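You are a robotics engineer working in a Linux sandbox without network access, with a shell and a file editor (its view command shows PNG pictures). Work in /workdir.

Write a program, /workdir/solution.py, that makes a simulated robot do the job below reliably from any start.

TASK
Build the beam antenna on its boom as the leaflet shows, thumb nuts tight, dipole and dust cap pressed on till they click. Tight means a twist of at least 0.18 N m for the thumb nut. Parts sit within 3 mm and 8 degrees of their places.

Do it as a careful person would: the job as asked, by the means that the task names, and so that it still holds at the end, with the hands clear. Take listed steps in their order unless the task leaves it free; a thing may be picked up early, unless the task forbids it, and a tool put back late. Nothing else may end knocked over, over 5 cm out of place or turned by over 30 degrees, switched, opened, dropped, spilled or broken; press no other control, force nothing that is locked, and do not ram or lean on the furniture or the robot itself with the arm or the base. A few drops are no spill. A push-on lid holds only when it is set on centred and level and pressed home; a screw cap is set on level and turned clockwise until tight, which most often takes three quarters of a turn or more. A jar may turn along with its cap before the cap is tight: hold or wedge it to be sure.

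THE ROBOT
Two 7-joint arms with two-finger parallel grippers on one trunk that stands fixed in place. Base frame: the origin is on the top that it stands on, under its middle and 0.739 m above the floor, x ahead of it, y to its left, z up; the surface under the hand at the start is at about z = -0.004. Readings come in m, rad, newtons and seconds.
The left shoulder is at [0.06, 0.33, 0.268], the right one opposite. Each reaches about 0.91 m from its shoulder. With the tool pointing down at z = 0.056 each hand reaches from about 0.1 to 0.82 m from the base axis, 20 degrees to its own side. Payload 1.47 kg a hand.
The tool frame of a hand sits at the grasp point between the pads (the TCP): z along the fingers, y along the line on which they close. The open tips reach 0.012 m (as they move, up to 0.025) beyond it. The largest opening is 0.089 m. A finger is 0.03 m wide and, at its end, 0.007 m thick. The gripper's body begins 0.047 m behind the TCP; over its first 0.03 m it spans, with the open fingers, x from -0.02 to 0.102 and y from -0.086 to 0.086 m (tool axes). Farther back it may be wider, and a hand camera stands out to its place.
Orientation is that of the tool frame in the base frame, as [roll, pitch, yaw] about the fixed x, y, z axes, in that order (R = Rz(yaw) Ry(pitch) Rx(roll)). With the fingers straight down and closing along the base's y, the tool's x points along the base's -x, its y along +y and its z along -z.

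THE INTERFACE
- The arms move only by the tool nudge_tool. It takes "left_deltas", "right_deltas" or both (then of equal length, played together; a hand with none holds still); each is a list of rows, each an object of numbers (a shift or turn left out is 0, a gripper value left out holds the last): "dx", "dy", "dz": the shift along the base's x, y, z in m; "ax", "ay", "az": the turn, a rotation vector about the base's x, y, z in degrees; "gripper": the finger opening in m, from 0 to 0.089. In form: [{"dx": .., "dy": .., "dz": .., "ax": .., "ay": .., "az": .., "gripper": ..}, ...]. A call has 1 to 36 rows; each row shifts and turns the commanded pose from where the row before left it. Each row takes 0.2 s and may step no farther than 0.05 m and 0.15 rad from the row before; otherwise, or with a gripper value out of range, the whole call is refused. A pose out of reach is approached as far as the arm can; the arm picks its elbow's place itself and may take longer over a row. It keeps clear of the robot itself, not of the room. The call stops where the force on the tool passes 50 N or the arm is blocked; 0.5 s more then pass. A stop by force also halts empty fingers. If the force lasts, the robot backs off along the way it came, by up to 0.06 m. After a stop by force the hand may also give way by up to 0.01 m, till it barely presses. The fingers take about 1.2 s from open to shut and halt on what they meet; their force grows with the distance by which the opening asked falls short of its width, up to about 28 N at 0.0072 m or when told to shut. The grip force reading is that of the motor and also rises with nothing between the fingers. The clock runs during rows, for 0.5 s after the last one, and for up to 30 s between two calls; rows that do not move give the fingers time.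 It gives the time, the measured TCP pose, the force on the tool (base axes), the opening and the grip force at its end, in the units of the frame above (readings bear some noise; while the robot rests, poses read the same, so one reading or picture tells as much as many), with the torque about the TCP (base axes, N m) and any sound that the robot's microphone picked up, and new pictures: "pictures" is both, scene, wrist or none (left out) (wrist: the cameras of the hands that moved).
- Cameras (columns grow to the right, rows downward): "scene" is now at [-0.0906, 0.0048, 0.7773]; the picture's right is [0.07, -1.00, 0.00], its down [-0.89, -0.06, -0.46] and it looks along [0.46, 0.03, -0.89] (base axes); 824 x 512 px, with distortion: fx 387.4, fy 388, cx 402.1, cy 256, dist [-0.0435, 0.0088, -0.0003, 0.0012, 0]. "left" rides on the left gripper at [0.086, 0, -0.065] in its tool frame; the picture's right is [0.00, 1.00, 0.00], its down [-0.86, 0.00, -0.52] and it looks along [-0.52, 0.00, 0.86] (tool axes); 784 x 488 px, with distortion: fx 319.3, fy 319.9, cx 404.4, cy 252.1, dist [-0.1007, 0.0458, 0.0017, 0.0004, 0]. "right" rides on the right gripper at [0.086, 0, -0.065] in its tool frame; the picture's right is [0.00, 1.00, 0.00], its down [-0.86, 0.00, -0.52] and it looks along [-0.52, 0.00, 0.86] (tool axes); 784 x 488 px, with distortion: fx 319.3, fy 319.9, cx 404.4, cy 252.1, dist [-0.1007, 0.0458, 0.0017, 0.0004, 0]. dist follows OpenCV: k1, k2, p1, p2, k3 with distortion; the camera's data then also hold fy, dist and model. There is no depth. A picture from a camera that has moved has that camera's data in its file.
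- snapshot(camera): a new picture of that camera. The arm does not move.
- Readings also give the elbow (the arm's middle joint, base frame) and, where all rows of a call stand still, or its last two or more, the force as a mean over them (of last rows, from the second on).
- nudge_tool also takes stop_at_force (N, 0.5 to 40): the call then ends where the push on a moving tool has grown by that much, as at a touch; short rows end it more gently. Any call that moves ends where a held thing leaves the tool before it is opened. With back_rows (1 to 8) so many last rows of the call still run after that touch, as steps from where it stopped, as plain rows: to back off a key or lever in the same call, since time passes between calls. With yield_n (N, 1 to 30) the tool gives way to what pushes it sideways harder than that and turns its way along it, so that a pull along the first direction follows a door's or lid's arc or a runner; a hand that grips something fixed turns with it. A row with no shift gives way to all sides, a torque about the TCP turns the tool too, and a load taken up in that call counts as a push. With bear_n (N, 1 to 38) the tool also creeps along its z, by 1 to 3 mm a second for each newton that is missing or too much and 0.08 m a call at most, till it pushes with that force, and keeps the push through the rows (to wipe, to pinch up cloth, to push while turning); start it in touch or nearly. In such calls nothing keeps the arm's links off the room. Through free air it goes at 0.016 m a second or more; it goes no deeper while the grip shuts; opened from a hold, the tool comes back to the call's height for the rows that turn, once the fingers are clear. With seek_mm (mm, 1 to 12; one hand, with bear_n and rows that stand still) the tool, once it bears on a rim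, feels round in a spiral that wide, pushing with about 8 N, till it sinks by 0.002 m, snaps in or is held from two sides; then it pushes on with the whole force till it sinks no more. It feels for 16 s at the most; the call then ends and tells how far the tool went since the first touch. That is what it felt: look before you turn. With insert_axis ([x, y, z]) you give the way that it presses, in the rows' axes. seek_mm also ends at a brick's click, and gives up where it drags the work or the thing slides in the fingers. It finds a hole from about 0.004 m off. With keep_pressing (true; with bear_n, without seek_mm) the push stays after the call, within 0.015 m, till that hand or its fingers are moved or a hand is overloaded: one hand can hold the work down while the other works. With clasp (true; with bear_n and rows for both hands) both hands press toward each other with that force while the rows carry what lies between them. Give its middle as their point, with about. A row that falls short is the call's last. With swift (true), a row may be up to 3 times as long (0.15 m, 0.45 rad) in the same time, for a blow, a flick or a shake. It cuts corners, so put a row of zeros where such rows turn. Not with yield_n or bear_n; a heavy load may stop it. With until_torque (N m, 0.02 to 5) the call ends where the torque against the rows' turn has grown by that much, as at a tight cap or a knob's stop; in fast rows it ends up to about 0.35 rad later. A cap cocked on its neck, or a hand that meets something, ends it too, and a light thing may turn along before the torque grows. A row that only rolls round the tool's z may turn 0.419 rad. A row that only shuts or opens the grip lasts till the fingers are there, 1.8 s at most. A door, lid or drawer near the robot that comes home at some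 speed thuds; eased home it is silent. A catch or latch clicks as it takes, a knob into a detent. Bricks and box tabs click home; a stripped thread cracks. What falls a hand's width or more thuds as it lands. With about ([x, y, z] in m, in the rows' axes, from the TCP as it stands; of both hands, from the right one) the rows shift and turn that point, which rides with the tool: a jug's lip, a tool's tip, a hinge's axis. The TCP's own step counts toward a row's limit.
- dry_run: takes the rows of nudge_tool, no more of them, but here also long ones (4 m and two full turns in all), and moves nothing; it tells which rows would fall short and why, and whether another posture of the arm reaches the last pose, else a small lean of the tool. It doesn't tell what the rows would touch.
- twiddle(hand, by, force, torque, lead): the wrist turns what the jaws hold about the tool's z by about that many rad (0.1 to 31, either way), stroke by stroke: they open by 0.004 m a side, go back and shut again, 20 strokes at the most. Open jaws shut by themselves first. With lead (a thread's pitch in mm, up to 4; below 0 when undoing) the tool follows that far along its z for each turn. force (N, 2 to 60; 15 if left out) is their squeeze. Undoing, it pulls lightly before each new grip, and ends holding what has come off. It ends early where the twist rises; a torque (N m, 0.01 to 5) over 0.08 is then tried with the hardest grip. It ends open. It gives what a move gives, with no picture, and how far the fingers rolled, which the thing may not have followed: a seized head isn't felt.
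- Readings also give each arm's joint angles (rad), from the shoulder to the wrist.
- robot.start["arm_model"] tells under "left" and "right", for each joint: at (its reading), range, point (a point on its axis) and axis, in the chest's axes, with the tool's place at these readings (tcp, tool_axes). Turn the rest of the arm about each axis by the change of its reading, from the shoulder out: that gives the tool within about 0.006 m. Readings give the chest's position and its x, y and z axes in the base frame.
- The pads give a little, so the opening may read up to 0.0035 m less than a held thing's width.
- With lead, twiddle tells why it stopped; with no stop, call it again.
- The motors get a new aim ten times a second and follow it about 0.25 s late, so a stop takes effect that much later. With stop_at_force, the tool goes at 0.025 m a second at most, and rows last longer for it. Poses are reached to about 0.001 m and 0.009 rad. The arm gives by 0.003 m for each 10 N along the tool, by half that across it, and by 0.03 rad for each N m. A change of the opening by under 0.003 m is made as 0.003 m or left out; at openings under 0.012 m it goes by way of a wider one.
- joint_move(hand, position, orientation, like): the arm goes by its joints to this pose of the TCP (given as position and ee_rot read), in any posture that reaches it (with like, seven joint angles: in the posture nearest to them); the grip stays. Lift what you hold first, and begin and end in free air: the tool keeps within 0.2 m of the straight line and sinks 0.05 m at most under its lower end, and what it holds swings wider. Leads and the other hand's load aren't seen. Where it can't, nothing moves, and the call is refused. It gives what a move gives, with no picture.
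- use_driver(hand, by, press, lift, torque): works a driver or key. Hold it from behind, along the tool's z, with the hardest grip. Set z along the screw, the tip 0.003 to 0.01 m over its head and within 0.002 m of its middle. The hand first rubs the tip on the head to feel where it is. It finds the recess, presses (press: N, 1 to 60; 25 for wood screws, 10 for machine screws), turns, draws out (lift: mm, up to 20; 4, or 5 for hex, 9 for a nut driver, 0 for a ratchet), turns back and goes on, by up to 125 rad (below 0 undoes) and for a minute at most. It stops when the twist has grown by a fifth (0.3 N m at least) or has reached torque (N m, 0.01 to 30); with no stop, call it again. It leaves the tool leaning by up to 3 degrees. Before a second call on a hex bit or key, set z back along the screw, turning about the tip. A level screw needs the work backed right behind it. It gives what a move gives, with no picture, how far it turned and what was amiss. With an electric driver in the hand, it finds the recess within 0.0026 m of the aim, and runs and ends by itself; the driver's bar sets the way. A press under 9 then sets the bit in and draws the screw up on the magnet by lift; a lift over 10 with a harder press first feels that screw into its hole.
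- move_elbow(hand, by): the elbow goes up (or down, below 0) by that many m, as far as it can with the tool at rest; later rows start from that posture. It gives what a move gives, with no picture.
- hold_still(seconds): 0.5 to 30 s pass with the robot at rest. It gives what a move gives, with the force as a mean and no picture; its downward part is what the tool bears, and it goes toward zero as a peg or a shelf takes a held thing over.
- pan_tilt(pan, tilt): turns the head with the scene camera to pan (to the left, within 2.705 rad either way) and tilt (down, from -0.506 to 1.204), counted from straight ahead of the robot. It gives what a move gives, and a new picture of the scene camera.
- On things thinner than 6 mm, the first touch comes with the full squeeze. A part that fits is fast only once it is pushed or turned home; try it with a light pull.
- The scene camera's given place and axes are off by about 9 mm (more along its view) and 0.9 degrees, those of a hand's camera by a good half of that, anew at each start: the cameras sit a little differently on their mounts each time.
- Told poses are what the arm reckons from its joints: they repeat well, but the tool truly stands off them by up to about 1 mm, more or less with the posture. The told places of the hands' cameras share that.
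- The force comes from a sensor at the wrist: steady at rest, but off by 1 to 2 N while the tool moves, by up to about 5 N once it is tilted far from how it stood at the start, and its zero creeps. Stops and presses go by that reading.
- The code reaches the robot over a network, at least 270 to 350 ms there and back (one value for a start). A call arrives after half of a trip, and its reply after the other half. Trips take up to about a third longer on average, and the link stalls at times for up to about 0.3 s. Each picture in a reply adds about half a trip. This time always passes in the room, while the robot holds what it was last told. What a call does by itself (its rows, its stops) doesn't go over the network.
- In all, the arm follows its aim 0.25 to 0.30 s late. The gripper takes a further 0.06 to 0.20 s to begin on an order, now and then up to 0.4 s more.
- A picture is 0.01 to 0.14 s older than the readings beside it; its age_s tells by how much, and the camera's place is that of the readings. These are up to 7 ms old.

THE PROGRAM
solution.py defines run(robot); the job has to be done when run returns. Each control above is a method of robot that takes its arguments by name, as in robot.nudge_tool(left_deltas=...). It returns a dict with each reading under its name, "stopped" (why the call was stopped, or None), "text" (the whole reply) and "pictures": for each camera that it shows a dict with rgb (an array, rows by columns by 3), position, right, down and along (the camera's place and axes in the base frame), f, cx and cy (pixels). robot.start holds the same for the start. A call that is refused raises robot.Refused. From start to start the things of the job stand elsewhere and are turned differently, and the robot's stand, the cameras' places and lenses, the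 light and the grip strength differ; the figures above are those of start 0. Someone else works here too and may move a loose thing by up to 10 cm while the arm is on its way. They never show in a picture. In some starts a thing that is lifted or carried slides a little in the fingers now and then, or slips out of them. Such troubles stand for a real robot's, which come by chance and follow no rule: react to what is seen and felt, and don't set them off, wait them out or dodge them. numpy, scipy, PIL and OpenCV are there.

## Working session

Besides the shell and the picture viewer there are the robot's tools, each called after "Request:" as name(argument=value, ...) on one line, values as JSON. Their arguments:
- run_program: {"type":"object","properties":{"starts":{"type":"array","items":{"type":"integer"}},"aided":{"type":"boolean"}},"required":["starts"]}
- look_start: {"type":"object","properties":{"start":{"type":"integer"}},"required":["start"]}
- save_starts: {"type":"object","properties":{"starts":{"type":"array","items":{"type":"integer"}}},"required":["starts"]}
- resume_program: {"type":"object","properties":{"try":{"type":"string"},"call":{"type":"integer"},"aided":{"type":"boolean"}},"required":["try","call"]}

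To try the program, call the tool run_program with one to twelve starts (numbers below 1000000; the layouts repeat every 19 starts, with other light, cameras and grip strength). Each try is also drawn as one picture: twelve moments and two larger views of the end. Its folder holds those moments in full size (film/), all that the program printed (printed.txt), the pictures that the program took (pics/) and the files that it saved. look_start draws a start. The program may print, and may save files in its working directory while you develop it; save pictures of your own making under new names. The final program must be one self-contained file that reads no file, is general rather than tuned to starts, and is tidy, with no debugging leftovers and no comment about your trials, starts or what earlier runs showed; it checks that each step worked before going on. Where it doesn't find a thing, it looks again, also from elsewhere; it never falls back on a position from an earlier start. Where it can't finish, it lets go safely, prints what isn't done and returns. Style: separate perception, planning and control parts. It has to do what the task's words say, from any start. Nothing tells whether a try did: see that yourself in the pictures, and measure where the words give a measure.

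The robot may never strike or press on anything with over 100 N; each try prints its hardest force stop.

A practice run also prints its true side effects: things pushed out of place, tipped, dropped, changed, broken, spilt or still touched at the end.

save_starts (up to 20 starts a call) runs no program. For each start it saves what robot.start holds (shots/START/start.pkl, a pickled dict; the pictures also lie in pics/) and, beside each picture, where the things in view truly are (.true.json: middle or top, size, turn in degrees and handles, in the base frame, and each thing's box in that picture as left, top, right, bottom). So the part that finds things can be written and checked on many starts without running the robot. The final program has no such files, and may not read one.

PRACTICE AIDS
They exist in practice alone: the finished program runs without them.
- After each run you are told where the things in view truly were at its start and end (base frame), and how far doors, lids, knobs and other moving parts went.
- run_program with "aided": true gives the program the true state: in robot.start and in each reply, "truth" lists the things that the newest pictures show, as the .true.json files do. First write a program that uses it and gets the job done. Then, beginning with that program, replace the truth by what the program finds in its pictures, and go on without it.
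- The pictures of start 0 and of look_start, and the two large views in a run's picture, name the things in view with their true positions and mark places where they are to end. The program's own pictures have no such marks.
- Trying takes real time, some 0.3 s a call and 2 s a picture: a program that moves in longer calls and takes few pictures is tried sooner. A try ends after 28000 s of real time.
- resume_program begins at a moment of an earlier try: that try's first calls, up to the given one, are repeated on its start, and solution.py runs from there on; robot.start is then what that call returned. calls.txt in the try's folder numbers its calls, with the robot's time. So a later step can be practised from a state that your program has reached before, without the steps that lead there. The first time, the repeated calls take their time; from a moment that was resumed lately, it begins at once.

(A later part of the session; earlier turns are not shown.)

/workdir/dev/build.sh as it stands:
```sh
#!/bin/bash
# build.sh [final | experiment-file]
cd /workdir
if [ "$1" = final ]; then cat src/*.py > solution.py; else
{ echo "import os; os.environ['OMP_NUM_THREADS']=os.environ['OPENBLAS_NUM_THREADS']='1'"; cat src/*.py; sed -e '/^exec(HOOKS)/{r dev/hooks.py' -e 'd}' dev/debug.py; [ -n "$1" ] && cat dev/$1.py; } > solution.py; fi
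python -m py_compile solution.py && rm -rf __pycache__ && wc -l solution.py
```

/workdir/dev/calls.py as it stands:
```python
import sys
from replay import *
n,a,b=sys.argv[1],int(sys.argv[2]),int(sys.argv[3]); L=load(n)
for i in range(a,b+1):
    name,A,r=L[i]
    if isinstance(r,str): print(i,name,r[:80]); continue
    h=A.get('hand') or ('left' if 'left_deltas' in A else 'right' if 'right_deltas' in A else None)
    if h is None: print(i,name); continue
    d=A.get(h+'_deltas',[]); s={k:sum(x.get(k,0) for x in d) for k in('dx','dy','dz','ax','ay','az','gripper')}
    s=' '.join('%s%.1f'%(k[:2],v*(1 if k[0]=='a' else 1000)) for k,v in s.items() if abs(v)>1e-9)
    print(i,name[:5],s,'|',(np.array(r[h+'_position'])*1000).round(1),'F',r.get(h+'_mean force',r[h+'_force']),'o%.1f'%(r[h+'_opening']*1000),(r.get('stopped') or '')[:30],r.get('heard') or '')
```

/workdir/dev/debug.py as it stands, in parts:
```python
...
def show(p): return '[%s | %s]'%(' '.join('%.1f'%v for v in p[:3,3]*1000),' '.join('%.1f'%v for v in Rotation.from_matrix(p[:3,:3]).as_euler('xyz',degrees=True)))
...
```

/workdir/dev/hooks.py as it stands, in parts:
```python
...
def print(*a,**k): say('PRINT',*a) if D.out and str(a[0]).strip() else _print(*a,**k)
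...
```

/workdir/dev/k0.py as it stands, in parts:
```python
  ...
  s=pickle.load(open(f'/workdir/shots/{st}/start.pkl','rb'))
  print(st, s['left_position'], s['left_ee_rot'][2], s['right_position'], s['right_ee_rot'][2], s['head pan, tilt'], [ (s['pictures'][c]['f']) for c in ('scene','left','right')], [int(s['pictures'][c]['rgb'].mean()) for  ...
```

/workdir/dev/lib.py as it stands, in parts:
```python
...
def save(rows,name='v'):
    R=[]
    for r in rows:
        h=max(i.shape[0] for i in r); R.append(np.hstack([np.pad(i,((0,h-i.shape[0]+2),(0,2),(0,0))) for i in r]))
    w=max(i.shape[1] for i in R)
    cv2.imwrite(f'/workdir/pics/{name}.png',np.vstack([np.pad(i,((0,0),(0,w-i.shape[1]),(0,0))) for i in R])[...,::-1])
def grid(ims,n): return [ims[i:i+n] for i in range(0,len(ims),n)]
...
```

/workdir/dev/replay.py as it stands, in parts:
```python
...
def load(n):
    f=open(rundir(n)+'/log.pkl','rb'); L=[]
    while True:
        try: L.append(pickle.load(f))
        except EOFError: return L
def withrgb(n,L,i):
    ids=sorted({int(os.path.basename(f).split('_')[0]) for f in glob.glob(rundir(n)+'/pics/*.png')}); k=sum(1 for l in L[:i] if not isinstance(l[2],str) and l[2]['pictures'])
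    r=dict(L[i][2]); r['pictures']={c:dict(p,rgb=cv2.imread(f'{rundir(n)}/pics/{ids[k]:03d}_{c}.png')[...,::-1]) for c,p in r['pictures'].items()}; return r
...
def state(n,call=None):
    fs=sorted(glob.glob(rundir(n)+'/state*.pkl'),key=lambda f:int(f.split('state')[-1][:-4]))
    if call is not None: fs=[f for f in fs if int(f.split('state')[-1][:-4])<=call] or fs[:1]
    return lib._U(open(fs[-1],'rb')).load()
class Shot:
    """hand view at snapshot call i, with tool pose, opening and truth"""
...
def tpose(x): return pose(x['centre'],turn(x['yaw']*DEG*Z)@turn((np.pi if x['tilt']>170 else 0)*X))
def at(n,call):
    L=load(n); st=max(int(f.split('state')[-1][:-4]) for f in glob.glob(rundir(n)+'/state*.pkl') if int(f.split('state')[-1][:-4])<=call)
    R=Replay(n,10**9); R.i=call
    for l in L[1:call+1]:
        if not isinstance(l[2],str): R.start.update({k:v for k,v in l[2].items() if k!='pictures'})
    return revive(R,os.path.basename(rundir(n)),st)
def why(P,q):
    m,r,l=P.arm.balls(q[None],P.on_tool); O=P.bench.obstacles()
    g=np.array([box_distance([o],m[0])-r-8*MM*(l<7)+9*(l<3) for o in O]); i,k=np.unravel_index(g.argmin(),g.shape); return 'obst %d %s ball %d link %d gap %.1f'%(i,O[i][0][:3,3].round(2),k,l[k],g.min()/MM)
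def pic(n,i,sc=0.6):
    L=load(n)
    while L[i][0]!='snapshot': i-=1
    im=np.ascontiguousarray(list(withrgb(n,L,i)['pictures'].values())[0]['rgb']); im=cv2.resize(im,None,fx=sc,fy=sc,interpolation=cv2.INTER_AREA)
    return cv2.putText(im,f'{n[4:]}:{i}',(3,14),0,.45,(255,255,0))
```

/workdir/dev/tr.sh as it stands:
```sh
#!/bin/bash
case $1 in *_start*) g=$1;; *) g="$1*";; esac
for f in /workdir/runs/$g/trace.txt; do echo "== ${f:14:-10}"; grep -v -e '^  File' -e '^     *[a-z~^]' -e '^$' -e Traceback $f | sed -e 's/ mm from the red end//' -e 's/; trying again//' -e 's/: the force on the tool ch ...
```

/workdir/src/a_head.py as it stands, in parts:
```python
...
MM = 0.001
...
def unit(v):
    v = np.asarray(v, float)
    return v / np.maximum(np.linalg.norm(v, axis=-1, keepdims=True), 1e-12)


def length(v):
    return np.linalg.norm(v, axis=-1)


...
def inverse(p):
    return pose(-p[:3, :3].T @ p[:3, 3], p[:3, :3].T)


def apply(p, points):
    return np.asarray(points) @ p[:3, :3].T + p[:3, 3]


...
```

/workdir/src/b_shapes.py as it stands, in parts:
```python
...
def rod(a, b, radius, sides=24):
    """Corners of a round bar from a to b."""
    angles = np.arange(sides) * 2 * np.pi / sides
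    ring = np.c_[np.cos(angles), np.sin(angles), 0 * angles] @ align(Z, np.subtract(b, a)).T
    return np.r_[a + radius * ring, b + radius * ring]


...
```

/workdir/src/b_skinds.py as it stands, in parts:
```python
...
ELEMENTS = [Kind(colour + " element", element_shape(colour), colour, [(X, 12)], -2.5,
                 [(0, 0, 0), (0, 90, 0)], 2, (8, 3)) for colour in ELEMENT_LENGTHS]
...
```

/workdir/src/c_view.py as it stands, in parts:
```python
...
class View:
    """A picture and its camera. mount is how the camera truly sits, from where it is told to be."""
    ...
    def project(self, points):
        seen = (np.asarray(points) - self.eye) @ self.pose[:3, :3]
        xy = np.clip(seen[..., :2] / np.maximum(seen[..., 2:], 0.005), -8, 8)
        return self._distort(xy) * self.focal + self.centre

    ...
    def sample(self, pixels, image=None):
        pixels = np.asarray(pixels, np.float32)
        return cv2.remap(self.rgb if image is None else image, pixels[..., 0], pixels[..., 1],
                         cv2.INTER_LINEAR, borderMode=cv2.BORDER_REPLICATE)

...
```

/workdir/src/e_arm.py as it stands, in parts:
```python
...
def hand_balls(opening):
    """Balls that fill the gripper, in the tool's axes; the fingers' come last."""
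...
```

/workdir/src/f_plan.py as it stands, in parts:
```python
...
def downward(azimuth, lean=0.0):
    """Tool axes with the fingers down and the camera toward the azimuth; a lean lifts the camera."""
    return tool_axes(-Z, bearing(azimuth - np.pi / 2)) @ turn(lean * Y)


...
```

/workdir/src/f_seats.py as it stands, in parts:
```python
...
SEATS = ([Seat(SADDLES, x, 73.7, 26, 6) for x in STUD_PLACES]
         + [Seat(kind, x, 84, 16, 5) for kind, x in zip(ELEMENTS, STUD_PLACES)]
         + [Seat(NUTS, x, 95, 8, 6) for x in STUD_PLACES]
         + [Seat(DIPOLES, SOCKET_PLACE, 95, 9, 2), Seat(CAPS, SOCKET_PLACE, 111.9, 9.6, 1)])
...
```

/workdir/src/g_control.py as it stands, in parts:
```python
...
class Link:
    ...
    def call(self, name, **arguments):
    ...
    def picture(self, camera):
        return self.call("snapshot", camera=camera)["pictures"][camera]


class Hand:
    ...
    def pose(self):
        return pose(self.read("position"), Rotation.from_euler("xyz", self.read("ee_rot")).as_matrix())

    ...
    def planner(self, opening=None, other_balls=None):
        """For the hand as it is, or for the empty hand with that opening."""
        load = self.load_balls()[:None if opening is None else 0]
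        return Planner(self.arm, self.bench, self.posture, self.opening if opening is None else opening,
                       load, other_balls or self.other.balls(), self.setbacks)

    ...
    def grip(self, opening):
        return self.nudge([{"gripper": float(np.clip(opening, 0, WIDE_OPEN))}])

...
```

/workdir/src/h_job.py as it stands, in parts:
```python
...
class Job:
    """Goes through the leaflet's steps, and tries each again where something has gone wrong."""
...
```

View /workdir/runs/022_start43/film.png

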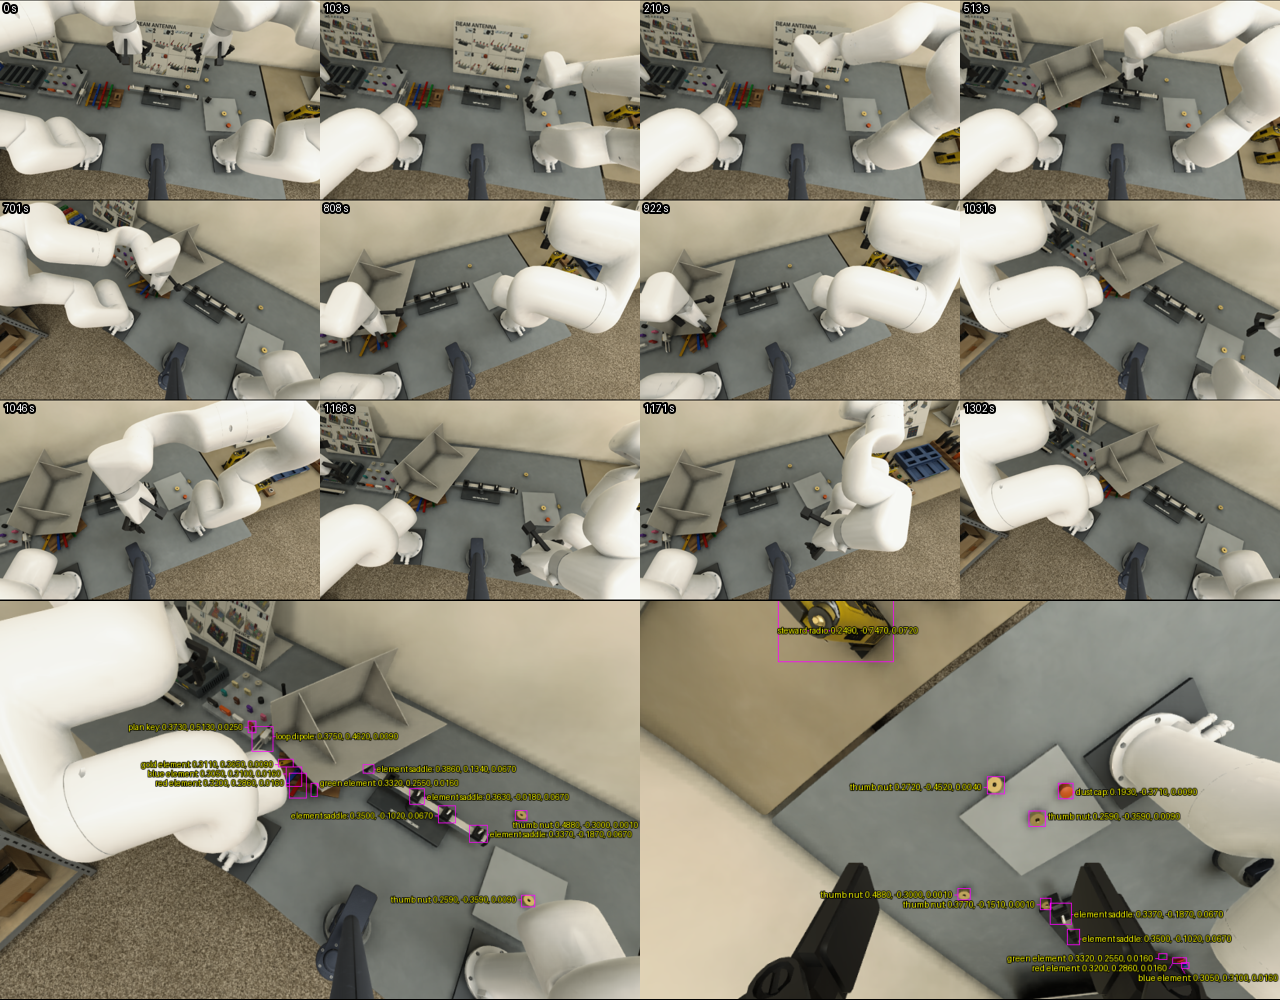

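```bash
cd /workdir/dev; python calls.py 022_start43 208 242 | grep -v -e hold_still; cat > t.py <<'EOF'
from replay import *
n='022_start43'; L=load(n)
last=None
for i,l in enumerate(L[:340]):
    if isinstance(l[2],str): continue
    for x in l[2].get('truth') or []:
        if 'leaflet' in x['name'] and (x['centre'],x.get('tilt'))!=last: last=(x['centre'],x.get('tilt')); print(i,x['centre'],x['yaw'],x.get('tilt'))
S=state(n,229); print(show(S[1]['leaflet']))
save(grid([pic(n,i,0.5) for i in (208,213,217,222,226,229,241,245,250)],3))
EOF
python t.py
```

```text
208 snapshot
209 joint  | [232.7 547.5 311.4] F [-0.1, -0.3, 0.6] o88.9  
210 nudge gr89.0 | [ 232.7 -547.7  312.3] F [0.25, 0.55, -0.13] o88.9  
211 joint  | [ 559.1 -354.9  111. ] F [0.4, 0.5, -0.1] o88.9  
213 snapshot
214 joint  | [ 476.6 -358.8  167.7] F [0.3, 0.2, -0.1] o88.9  
215 joint  | [ 576.9 -359.4   67. ] F [0.2, 0.3, -0.2] o88.9  
217 snapshot
218 nudge gr40.0 | [ 576.5 -359.5   67.1] F [0.12, 0.37, 0.07] o40.2  
219 joint  | [ 589.5 -329.8   74.1] F [0.2, 0.5, -0.2] o40.2  
221 snapshot
222 nudge dx7.4 dy11.0 dz-48.0 ax0.0 ay0.1 az-0.0 | [ 597.2 -318.7   26.3] F [0.2, 0.2, 0.1] o40.2  
224 snapshot
225 nudge gr14.0 | [ 596.8 -318.5   25.8] F [0.11, 0.18, 0.17] o24.2  
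226 nudge dz4.0 | [ 596.7 -318.7   29.9] F [0.0, 0.4, 0.1] o24.2  
227 nudge dx-7.2 dy-11.1 dz44.2 ax-0.1 ay0.1 | [ 589.5 -330.1   73.9] F [0.3, 0.4, -0.1] o24.2  
229 snapshot
231 nudge dz40.0 | [ 589.9 -329.8  114.3] F [0.4, 0.4, -0.8] o24.2  
233 nudge dz40.0 | [ 589.9 -329.7  154.5] F [0.0, 0.3, -0.3] o24.2  
234 joint  | [325.    4.6 178.4] F [0.4, 0.5, 0.1] o24.2  
235 joint  | [225.6   4.4  79. ] F [0.2, 0.4, 0.0] o24.2  
236 nudge dx-0.1 dy-0.1 dz-44.5 ax0.0 ay0.0 az-0.0 | [225.3   4.3  33.1] F [0.2, 0.5, 0.1] o24.2  
237 nudge dx0.2 dy0.0 dz-12.6 ax0.1 ay-0.0 az-0.0 | [225.7   4.2  29.3] F [-0.3, 0.4, 0.8] o24.2 stopped in row 7 (right hand): 
238 nudge gr34.0 | [225.8   4.3  29.2] F [-0.09, 0.61, 0.32] o34.3  
239 nudge dx5.1 dy-0.8 dz49.3 | [230.2   3.5  78.8] F [-0.2, 0.6, 0.0] o34.3  
241 snapshot
242 nudge gr89.0 | [230.2   3.5  78.7] F [-0.07, 0.33, 0.01] o88.5  
0 [0.613, -0.062, 0.126] -99.0 0
231 [0.609, -0.061, 0.126] -100.0 0
233 [0.601, -0.059, 0.126] -102.0 0
234 [0.464, 0.148, 0.077] -88.0 96
251 [0.386, 0.048, 0.113] -101.0 132
254 [0.254, 0.027, 0.068] -96.0 141
257 [0.232, 0.04, 0.061] -99.0 140
260 [0.333, 0.192, 0.092] -66.0 118
269 [0.334, 0.192, 0.093] -65.0 117
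281 [0.334, 0.192, 0.092] -66.0 117
293 [0.334, 0.193, 0.092] -66.0 117
296 [0.434, 0.212, 0.076] -60.0 96
[622.7 -66.4 -6.9 | -0.1 -0.0 -98.6]
```

View /workdir/pics/v.png

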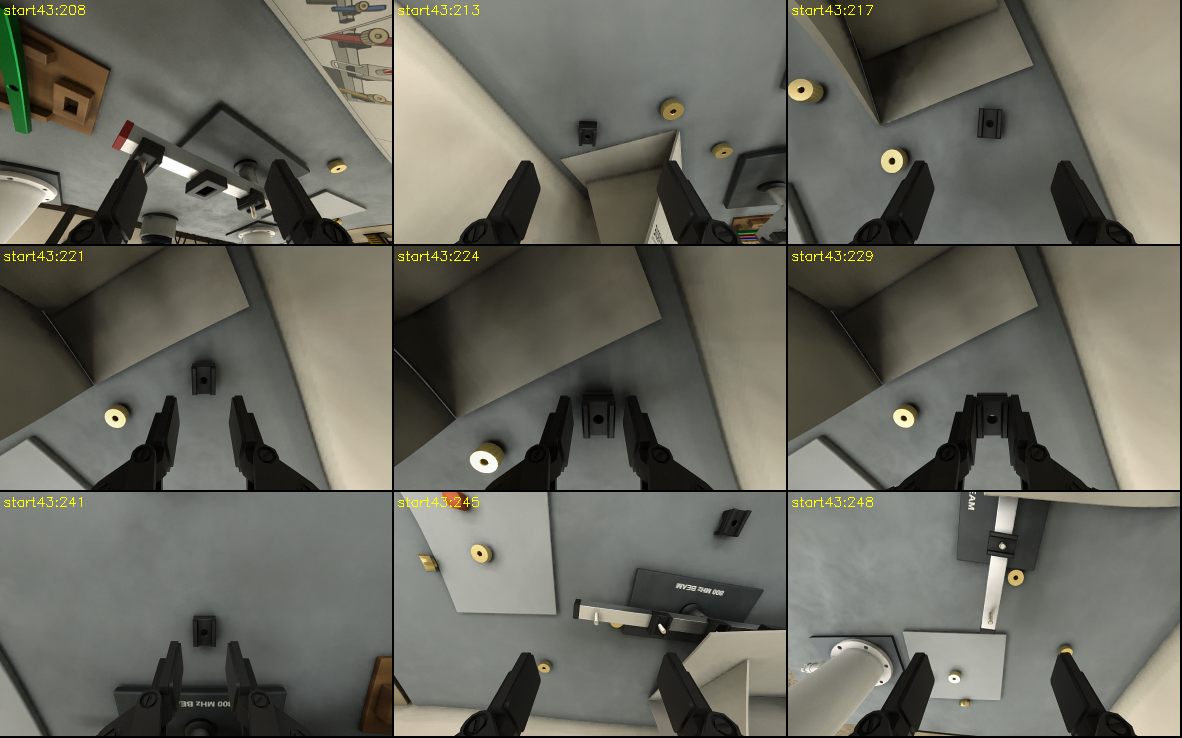

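```bash
cd /workdir/dev; W=180 ./tr.sh 022_start42 328 520 | grep -v -e on_seat -e hole; W=180 ./tr.sh 022_start42 761 830; python calls.py 022_start42 436 444;  cat > t.py <<'EOF'
from replay import *
n='022_start42'; L=load(n)
S=state(n,780); print(show(S[1]['rack']) if S[1]['rack'] is not None else None, [ (x['centre'],x['yaw']) for l in L[:1]+L[760:780] for x in l[2].get('truth') or [] if 'rest' in x['name']][:1])
save(grid([pic(n,i,0.7) for i in (769,778,782,363)],2))
EOF
python t.py
```

```text
== 022_start42
328 536 ## build gold element 186
335 549 identify gold element [243.5 406.6 21.6 | 0.0 -0.0 -51.8] 0.94 err [-0.5 0.6 0.6] yaw -52.0 tilt 0
335 549 take left grip(w12 lean30 c3.3) slant 30 spare 16
350 576 inspect [-0. -0.1 0. ] sup 0.65 open 12.0 err [-0.5 -0.7 -0.2] yaw -52.0 tilt 0
350 576 ## put_down left
354 589 > {'stop_at_force': 3} z28.6 F [-0.3, 0.4, -0.1] stopped in row 12 (left hand) TOUCH
363 603 identify gold element [185.0 85.1 1.0 | 0.2 12.8 -126.0] 0.93 err [-0. 1.1 -2. ] yaw -126.0 tilt 0
364 606 PRINT no grip on the gold element is in reach
370 616 identify gold element [184.4 84.0 1.7 | 0.0 0.0 -125.9] 0.91 err [-0.6 -0. -1.3] yaw -126.0 tilt 0
370 616 take left grip(w12 lean0 c0.5) slant 0 spare 16
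382 636 inspect [ 0.1 -0.1 -0. ] sup 0.76 open 12.0 err [-0.8 0.5 -1.9] yaw -126.0 tilt 0
387 643 inspect [-0.1 -0.1 -0. ] sup 0.67 open 12.0 err [-1.3 -0.3 -1.1] yaw -81.0 tilt 0
403 667 ## build green element 271
410 678 identify green element [314.0 316.7 20.2 | -0.0 0.0 -51.8] 0.97 err [ 0. -0.3 -0.8] yaw -52.0 tilt 0
410 678 take left grip(w12 lean0 c0.2) slant 0 spare 16
422 700 inspect [ 0. -0.1 0. ] sup 0.71 open 12.0 err [-0.8 -0.6 -0.6] yaw -52.0 tilt 1
427 708 inspect [ 0. -0.1 0.1] sup 0.73 open 12.0 err [-0.7 -0.1 -1.2] yaw -81.0 tilt 1
442 731 > {} z108.7 F [0.5, 0.3, -0.2] stops so far: 1, the hardest at 50 N | stopped in row 1 (left hand): the force on the tool passed its limit at 50 N (the readings are from af
445 734 ## build blue element 356
452 746 identify blue element [266.9 376.8 21.7 | 0.0 -0.0 -51.8] 0.94 err [-0.1 -0.2 0.7] yaw -52.0 tilt 0
452 746 take left grip(w12 lean15 c2.9) slant 15 spare 16
465 769 inspect [-0.1 -0.1 0. ] sup 0.65 open 12.0 err [-0.5 -0.9 0. ] yaw -52.0 tilt 0
465 769 ## put_down left
468 780 > {'stop_at_force': 3} z27.3 F [-0.2, 0.4, 0.4] stops so far: 1, the hardest at 50 N | stopped in row 14 (left hand) TOUCH
478 795 identify blue element [462.3 371.6 1.6 | 0.0 0.0 -126.0] 0.88 err [-0.7 -0.4 -1.4] yaw -126.0 tilt 0
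478 795 take left grip(w12 lean0 c0.5) slant 0 spare 16
490 818 > {'stop_at_force': 8} z61.9 F [-0.2, 0.3, 0.0] stops so far: 1, the hardest at 50 N | stopped in row 8 (left hand): the held thing left the tool
494 824 PRINT the blue element slipped out of the fingers
501 835 identify blue element [463.5 372.3 2.3 | 0.0 -0.0 -126.9] 0.96 err [-0.5 -0.7 -0.7] yaw -127.0 tilt 0
501 835 take left grip(w12 lean0 c0.5) slant 0 spare 16
514 858 inspect [ 0. -0. 0.1] sup 0.80 open 12.0 err [ 0.5 -0.1 -0.9] yaw -127.0 tilt 0
519 866 inspect [ 0. -0.1 -0. ] sup 0.73 open 12.0 err [-1.2 -0.4 -1.3] yaw 99.0 tilt 0
== 022_start42
761 1880 on_seat 1.1 err [ 1.1 -0.2 1.1] yaw -104.0 tilt 0
761 1880 ## build dipole 106
769 1898 identify dipole [322.2 234.6 20.5 | -117.7 90.0 151.3] 0.68 err [ 0.2 -0.4 0.5] yaw -25.0 tilt 90
778 1922 identify dipole [322.9 234.5 20.7 | 105.2 90.0 14.4] 0.68 err [ 0.9 -0.5 0.7] yaw -25.0 tilt 90
778 1922 take right grip(w4 lean90 c6.2) slant 0 spare 16
783 1934 > {'stop_at_force': 4} z47.8 F [2.2, 0.2, 0.7] stops so far: 1, the hardest at 50 N | stopped in row 10 (right hand) TOUCH
785 1938 PRINT the fingers met something beside the dipole
794 1954 identify dipole [322.2 234.6 21.0 | -9.5 90.0 -100.6] 0.65 err [ 0.2 -0.4 1. ] yaw -25.0 tilt 90
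795 1962 PRINT no grip on the dipole is in reach
801 1970 identify dipole [322.3 234.7 20.4 | 103.2 90.0 12.1] 0.68 err [ 0.3 -0.3 0.4] yaw -25.0 tilt 90
810 1992 identify dipole [323.0 234.6 21.4 | -30.2 90.0 -121.1] 0.74 err [ 1. -0.4 1.4] yaw -25.0 tilt 90
810 1992 take right grip(w4 lean90 c6.2) slant 0 spare 16
816 2006 > {'stop_at_force': 4} z47.6 F [1.5, 0.2, 0.4] stops so far: 1, the hardest at 50 N | stopped in row 10 (right hand) TOUCH
818 2009 PRINT the fingers met something beside the dipole
827 2027 identify dipole [322.2 234.7 20.6 | 109.5 90.0 18.4] 0.63 err [ 0.2 -0.3 0.6] yaw -25.0 tilt 90
828 2034 PRINT no grip on the dipole is in reach
436 nudge dz-2.0 | [387.4 -51.9 115.5] F [0.29, 0.12, -0.3] o12.0  
437 nudge  | [387.4 -51.9 115.5] F [0.29, 0.13, -0.24] o12.0  
438 nudge dz-2.0 | [387.4 -51.9 113. ] F [0.24, -0.03, -0.21] o12.0  
439 nudge dz-2.0 | [387.4 -52.2 111.9] F [0.2, 0.15, -0.33] o12.0  
440 nudge dz-2.0 | [387.4 -52.3 109.7] F [0.15, 0.07, -0.42] o12.0  
441 nudge dz-2.0 | [387.6 -52.5 108.6] F [-0.22, -0.55, 1.25] o12.0  
442 nudge gr24.0 | [387.2 -52.1 108.7] F [-0.71, -0.72, 4.54] o23.9 stopped in row 1 (left hand):  
443 nudge dx0.2 dy-0.3 dz45.0 | [387.1 -52.9 154.5] F [0.0, 0.1, -0.2] o15.1  
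444 hold_still
[296.9 339.1 -1.0 | 0.0 -0.0 -51.8] [([0.296, 0.34, 0.009], -52.0)]
```

View /workdir/pics/v.png

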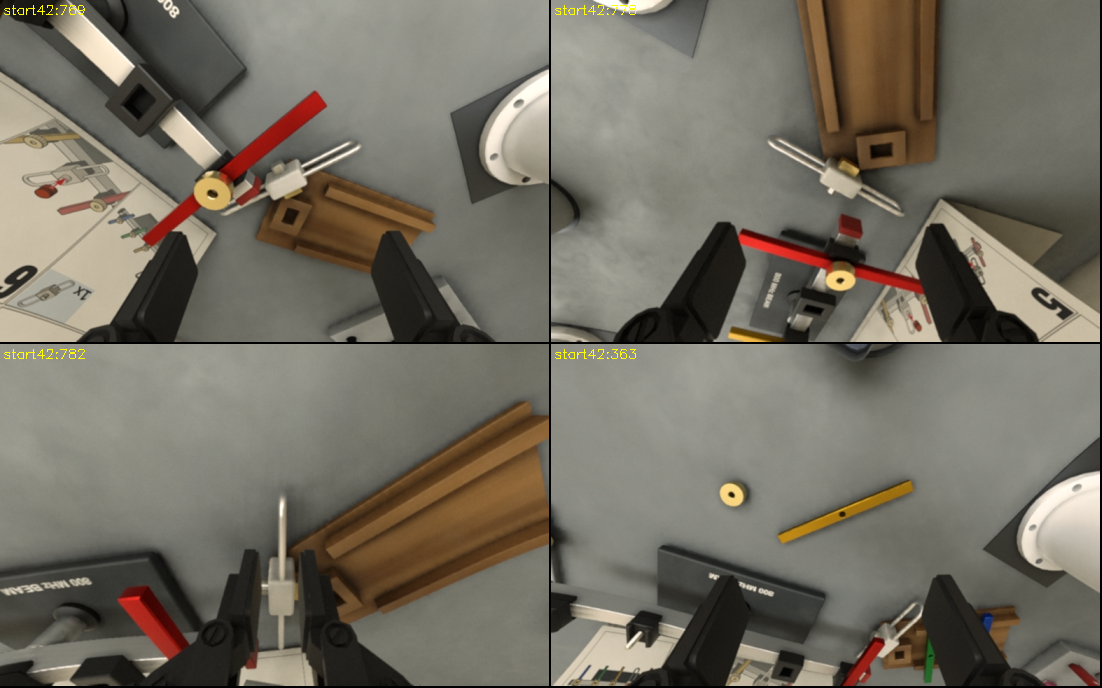

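```bash
cd /workdir/dev; python calls.py 022_start42 779 785; cat > t.py <<'EOF'
from replay import *
n='022_start42'; L=load(n)
j=at(n,783); h=j.hands[1]; b=j.scout.bench
b.loose=[]
P=h.planner(0.020); print(why(P,h.posture), show(h.pose))
red=[x for l in L[770:783] for x in l[2].get('truth') or [] if x['name']=='red element'][-1]; print(red)
tp=tpose(red); print(show(tp),show(b.boom@SEATS[4].place),show(h.boom@SEATS[4].place))
c=apply(inverse(h.pose)@tp,ELEMENTS[0].shape.corners)/MM; print(c.round(1))
print((hand_balls(0.02)/MM).round(1)[:30])
print(show(b.leaflet),[(x['centre'],x['yaw']) for l in L[770:830] for x in l[2].get('truth') or [] if 'leaflet' in x['name']][::5])
print([(i+770,x['centre'],x['yaw']) for i,l in enumerate(L[770:830]) for x in l[2].get('truth') or [] if 'dipole' in x['name']][::5])
EOF
python t.py
```

```text
779 nudge gr20.0 | [304.3 252.2 158.5] F [1.72, -0.17, -1.05] o20.3  
780 joint  | [266.6 234.8  83.6] F [1.5, 0.0, -1.1] o20.3  
781 hold_still
782 snapshot
783 nudge dx0.2 dy-0.2 dz-50.2 ax0.1 ay0.1 az-0.2 | [267.  235.5  47.8] F [2.2, 0.2, 0.7] o20.3 stopped in row 10 (right hand) 
784 nudge dx-0.4 dy-0.7 dz35.8 ax0.2 ay-0.1 az0.2 | [265.9 234.7  82.4] F [1.7, -0.4, -1.3] o20.3  
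785 hold_still
obst 25 [0.35 0.18 0.08] ball 67 link 7 gap 7.1 [267.0 235.5 47.8 | -179.7 0.1 179.3]
{'name': 'red element', 'centre': [0.35, 0.184, 0.083], 'size': [0.012, 0.186, 0.008], 'yaw': -81.0, 'tilt': 0, 'foot_top_z': [0.079, 0.087]}
[350.0 184.0 83.0 | 0.0 0.0 -81.0] [350.2 184.8 83.0 | 0.0 0.0 -81.0] [350.2 184.8 83.0 | 0.0 0.0 -81.0]
[[   8.8  -60.6  -30.9]
 [   8.8  -60.7  -38.9]
 [-174.1  -29.5  -30.9]
 [-174.1  -29.5  -38.9]
 [   6.9  -72.   -30.8]
 [   6.9  -72.   -38.8]
 [-176.1  -40.8  -30.8]
 [-176.1  -40.8  -38.8]]
[[   0.   -14.  -122.    38. ]
 [   0.    14.  -122.    38. ]
 [   0.   -24.   -95.    30. ]
 [   0.     0.   -95.    30. ]
 [   0.    24.   -95.    30. ]
 [   0.   -30.   -68.    22. ]
 [   0.     0.   -68.    22. ]
 [   0.    30.   -68.    22. ]
 [ -48.     0.  -112.    20. ]
 [ -48.     0.   -92.    20. ]
 [  19.   -30.   -64.    11. ]
 [  19.   -15.   -64.    11. ]
 [  19.     0.   -64.    11. ]
 [  19.    15.   -64.    11. ]
 [  19.    30.   -64.    11. ]
 [ -16.   -30.   -64.    11. ]
 [ -16.   -15.   -64.    11. ]
 [ -16.     0.   -64.    11. ]
 [ -16.    15.   -64.    11. ]
 [ -16.    30.   -64.    11. ]
 [  91.     0.   -73.    20. ]
 [  65.     0.   -90.    12. ]
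 [  45.     0.  -102.    12. ]
 [   0.    38.   -46.7   14. ]
 [   0.    23.   -29.7   18. ]
 [   0.    47.   -72.4   12. ]
 [   0.   -38.   -46.7   14. ]
 [   0.   -23.   -29.7   18. ]
 [   0.   -47.   -72.4   12. ]
 [   0.    17.    11.3    7. ]]
[584.3 80.8 -0.9 | 0.0 0.0 -77.4] []
[(770, [0.322, 0.235, 0.02], -25.0), (775, [0.322, 0.235, 0.02], -25.0), (780, [0.322, 0.235, 0.02], -25.0), (785, [0.322, 0.235, 0.02], -25.0), (790, [0.322, 0.235, 0.02], -25.0), (795, [0.322, 0.235, 0.02], -25.0), (800, [0.322, 0.235, 0.02], -25.0), (805, [0.322, 0.235, 0.02], -25.0), (810, [0.322, 0.235, 0.02], -25.0), (815, [0.322, 0.235, 0.02], -25.0), (820, [0.322, 0.235, 0.02], -25.0), (825, [0.322, 0.235, 0.02], -25.0)]
```

```bash
cd /workdir/dev; cat > t.py <<'EOF'
from replay import *
C=[]
for n in ['021_start26','021_start33','022_start47','021_start29']:
    L=load(n); R={}
    for i,l in enumerate(L):
        if isinstance(l[2],str): continue
        R.update(l[2])
        if l[0]=='snapshot' and l[1]['camera']!='scene':
            o='left' if l[1]['camera']=='right' else 'right'; p=l[2]['pictures'][l[1]['camera']]
            T=pose(R[o+'_position'],Rotation.from_euler('xyz',R[o+'_ee_rot']).as_matrix()); c=apply(T,-0.05*Z); d=c-p['position']
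            if unit(d)@p['along']>0.7 and length(d)<0.45: C.append((abs(unit(d)@T[:3,0]),length(d),n,i,T,R[o+'_opening']))
C.sort(key=lambda c:-c[0]+c[1])
ims=[]
for a,d,n,i,T,op in C[:12:2]:
    print(a,d,n,i,op); S=Shot(n,i); v=S.view; im=(255*(v.rgb/255)**0.6).astype(np.uint8).copy()
    for b in hand_balls(op)[:29]:
        m=apply(T,b[:3]); pts=v.project(rod(m,m+MM*unit(m-v.eye),b[3],24)[:24]); cv2.polylines(im,[np.round(pts).astype(np.int32)],True,(0,255,0),1)
    c=v.project(apply(T,-0.05*Z)); s=d/0.13*0.8
    ims.append(cv2.warpAffine(im,np.array([[s,0,220-s*c[0]],[0,s,220-s*c[1]]]),(440,440)))
save(grid(ims,3))
EOF
python t.py
```

```text
0.8203187737315908 0.1756054263344095 021_start33 476 0.0048
0.8017442801417776 0.17420467492676392 022_start47 656 0.0048
0.7208018464819501 0.19628656294556812 021_start33 459 0.0048
0.6753457282627774 0.21235969243270966 021_start26 328 0.0043
0.6708209683612835 0.20991858560154678 022_start47 651 0.0048
0.027866551920566283 0.20316708430448682 021_start29 477 0.0197
```

View /workdir/pics/v.png

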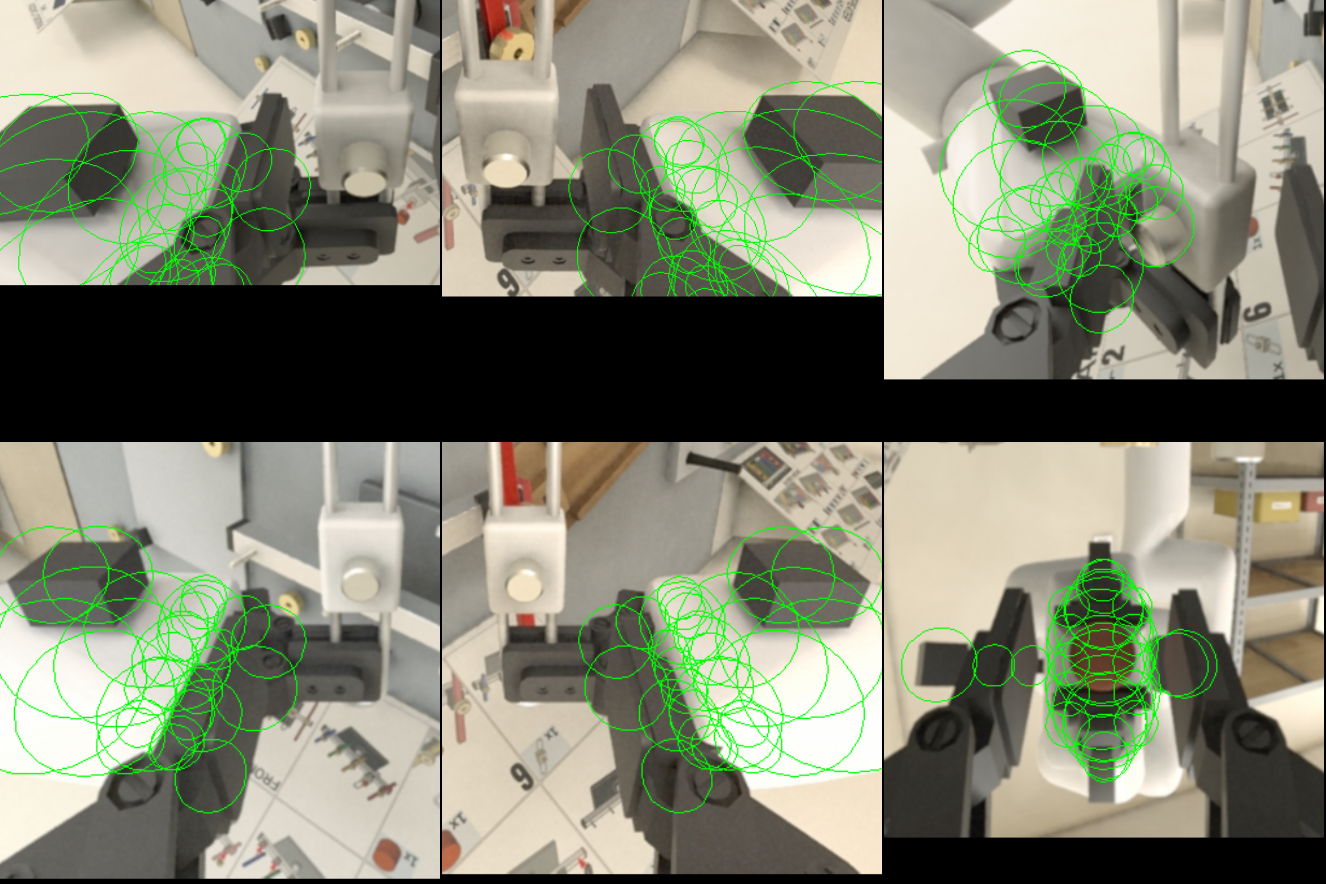

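```bash
cd /workdir/dev; cat > x_side.py <<'EOF'
def experiment(robot):
    job=Job(robot); L,R=job.hands
    def go(h,T): job.link.call('joint_move',hand=h.side,position=T[:3,3].tolist(),orientation=Rotation.from_matrix(T[:3,:3]).as_euler('xyz').tolist())
    go(R,pose([0.33,-0.15,0.22],downward(-np.pi/2)))
    z=unit([0,-0.86,-0.52]); x=unit([0,-0.52,0.86]); A=np.stack([x,np.cross(z,x),z],1)
    z=unit([0,-0.86,0.52]); x=unit([0,0.52,0.86]); B=np.stack([x,np.cross(z,x),z],1)
    z=unit([0,-0.86,-0.52]); x=unit([0,0.52,-0.86]); A=np.stack([x,np.cross(z,x),z],1)
    go(L,pose(np.array([0.33,0.07,0.29])-A@[0.086,0,-0.065],A))
    for op in (0.089,0.05,0.02,0.0):
        R.grip(op); job.link.call('hold_still',seconds=0.5); job.link.picture('left')
    R.grip(0.02); go(R,pose([0.33,-0.15,0.22],downward(np.pi))); job.link.call('hold_still',seconds=0.5); job.link.picture('left')
EOF
./build.sh x_side
```

```text
2356 solution.py
```

Request:
run_program(starts=[49], aided=true)

```text
start 49: the program ran to its end; ended at 33 s after 18 calls; force stops 0; side effects: none; picture: runs/023_start49/film.png
truly, at the start (base frame, m): element saddle middle [0.268, -0.238, 0.008], turned 2.0 degrees; red element middle [0.394, 0.289, 0.019], turned -61.0 degrees; element saddle middle [0.36, -0.589, 0.008], turned 37.0 degrees; gold element middle [0.356, 0.355, 0.019], turned -61.0 degrees; element saddle middle [0.213, -0.467, 0.008], turned -67.0 degrees; green element middle [0.412, 0.256, 0.019], turned -61.0 degrees; element saddle middle [0.191, -0.365, 0.008], turned 170.0 degrees; blue element middle [0.375, 0.322, 0.019], turned -61.0 degrees; thumb nut middle [0.468, -0.532, 0.004], turned -25.0 degrees; thumb nut middle [0.152, -0.173, 0.004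], turned 156.0 degrees; thumb nut middle [0.456, -0.311, 0.012], turned 133.0 degrees; thumb nut middle [0.537, -0.362, 0.004], turned -32.0 degrees; loop dipole middle [0.435, 0.216, 0.028], turned -61.0 degrees; dust cap middle [0.266, -0.556, 0.005], turned -153.0 degrees; antenna boom middle [0.358, -0.072, 0.045], turned -88.0 degrees; antenna leaflet middle [0.611, -0.059, 0.13], turned -88.0 degrees
truly, at the end (base frame, m): element saddle middle [0.268, -0.238, 0.008], turned 2.0 degrees; red element middle [0.394, 0.289, 0.019], turned -61.0 degrees; element saddle middle [0.36, -0.589, 0.008], turned 37.0 degrees; gold element middle [0.356, 0.355, 0.019], turned -61.0 degrees; element saddle middle [0.213, -0.467, 0.008], turned -67.0 degrees; green element middle [0.412, 0.256, 0.019], turned -61.0 degrees; element saddle middle [0.191, -0.365, 0.008], turned 170.0 degrees; blue element middle [0.375, 0.322, 0.019], turned -61.0 degrees; thumb nut middle [0.468, -0.532, 0.004], turned -25.0 degrees; thumb nut middle [0.152, -0.173, 0.004], turned 156.0 degrees; thumb nut middle [0.456, -0.311, 0.012], turned 133.0 degrees; thumb nut middle [0.537, -0.362, 0.004], turned -32.0 degrees; loop dipole middle [0.435, 0.216, 0.028], turned -61.0 degrees; dust cap middle [0.266, -0.556, 0.005], turned -153.0 degrees; antenna boom middle [0.358, -0.072, 0.045], turned -88.0 degrees; antenna leaflet middle [0.611, -0.059, 0.13], turned -88.0 degrees
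```

```bash
cd /workdir/dev; cat ../runs/023*/trace.txt | tail -3; cat > t_side.py <<'EOF'
from replay import *
n='023_start49'; L=load(n); R={}; mount=state('022_start49',200)[2]['mount']; ims=[]
for i,l in enumerate(L):
    R.update(l[2])
    if l[0]=='snapshot':
        v=View(withrgb(n,L,i)['pictures']['left'],mount); T=pose(R['right_position'],Rotation.from_euler('xyz',R['right_ee_rot']).as_matrix()); op=R['right_opening']
        side=len(ims)==4; s=2.2
        a,z=np.meshgrid(np.arange(-100,110,1/s),np.arange(-190,35,1/s)); P=np.stack([a,0*a,z] if side else [0*a,a,z],-1)*MM
        im=(255*(v.sample(v.project(apply(T,P)))/255)**0.6).astype(np.uint8).copy()
        for b in hand_balls(op)/MM: cv2.circle(im,(round((b[0 if side else 1]+100)*s),round((b[2]+190)*s)),round(b[3]*s),(0,255,0),1) if side or b[1]>=0 else None
        for k in range(-100,110,20): cv2.putText(im,str(k),(round((k+100)*s),12),0,.3,(255,0,0)); cv2.line(im,(round((k+100)*s),0),(round((k+100)*s),20),(255,0,0))
        for k in range(-180,35,20): cv2.putText(im,str(k),(0,round((k+190)*s)),0,.3,(255,0,0)); cv2.line(im,(0,round((k+190)*s)),(30,round((k+190)*s)),(255,0,0))
        ims.append(im); print(op,apply(inverse(T),v.eye))
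save(grid(ims,3))
EOF
python t_side.py
```

```text
 18   33 END cpu 0
0.0888 [-0.22  0.   -0.07]
0.0499 [-0.22  0.   -0.07]
0.02 [-0.22  0.   -0.07]
0.0 [-0.22  0.   -0.07]
0.02 [ 0.    0.22 -0.07]
```

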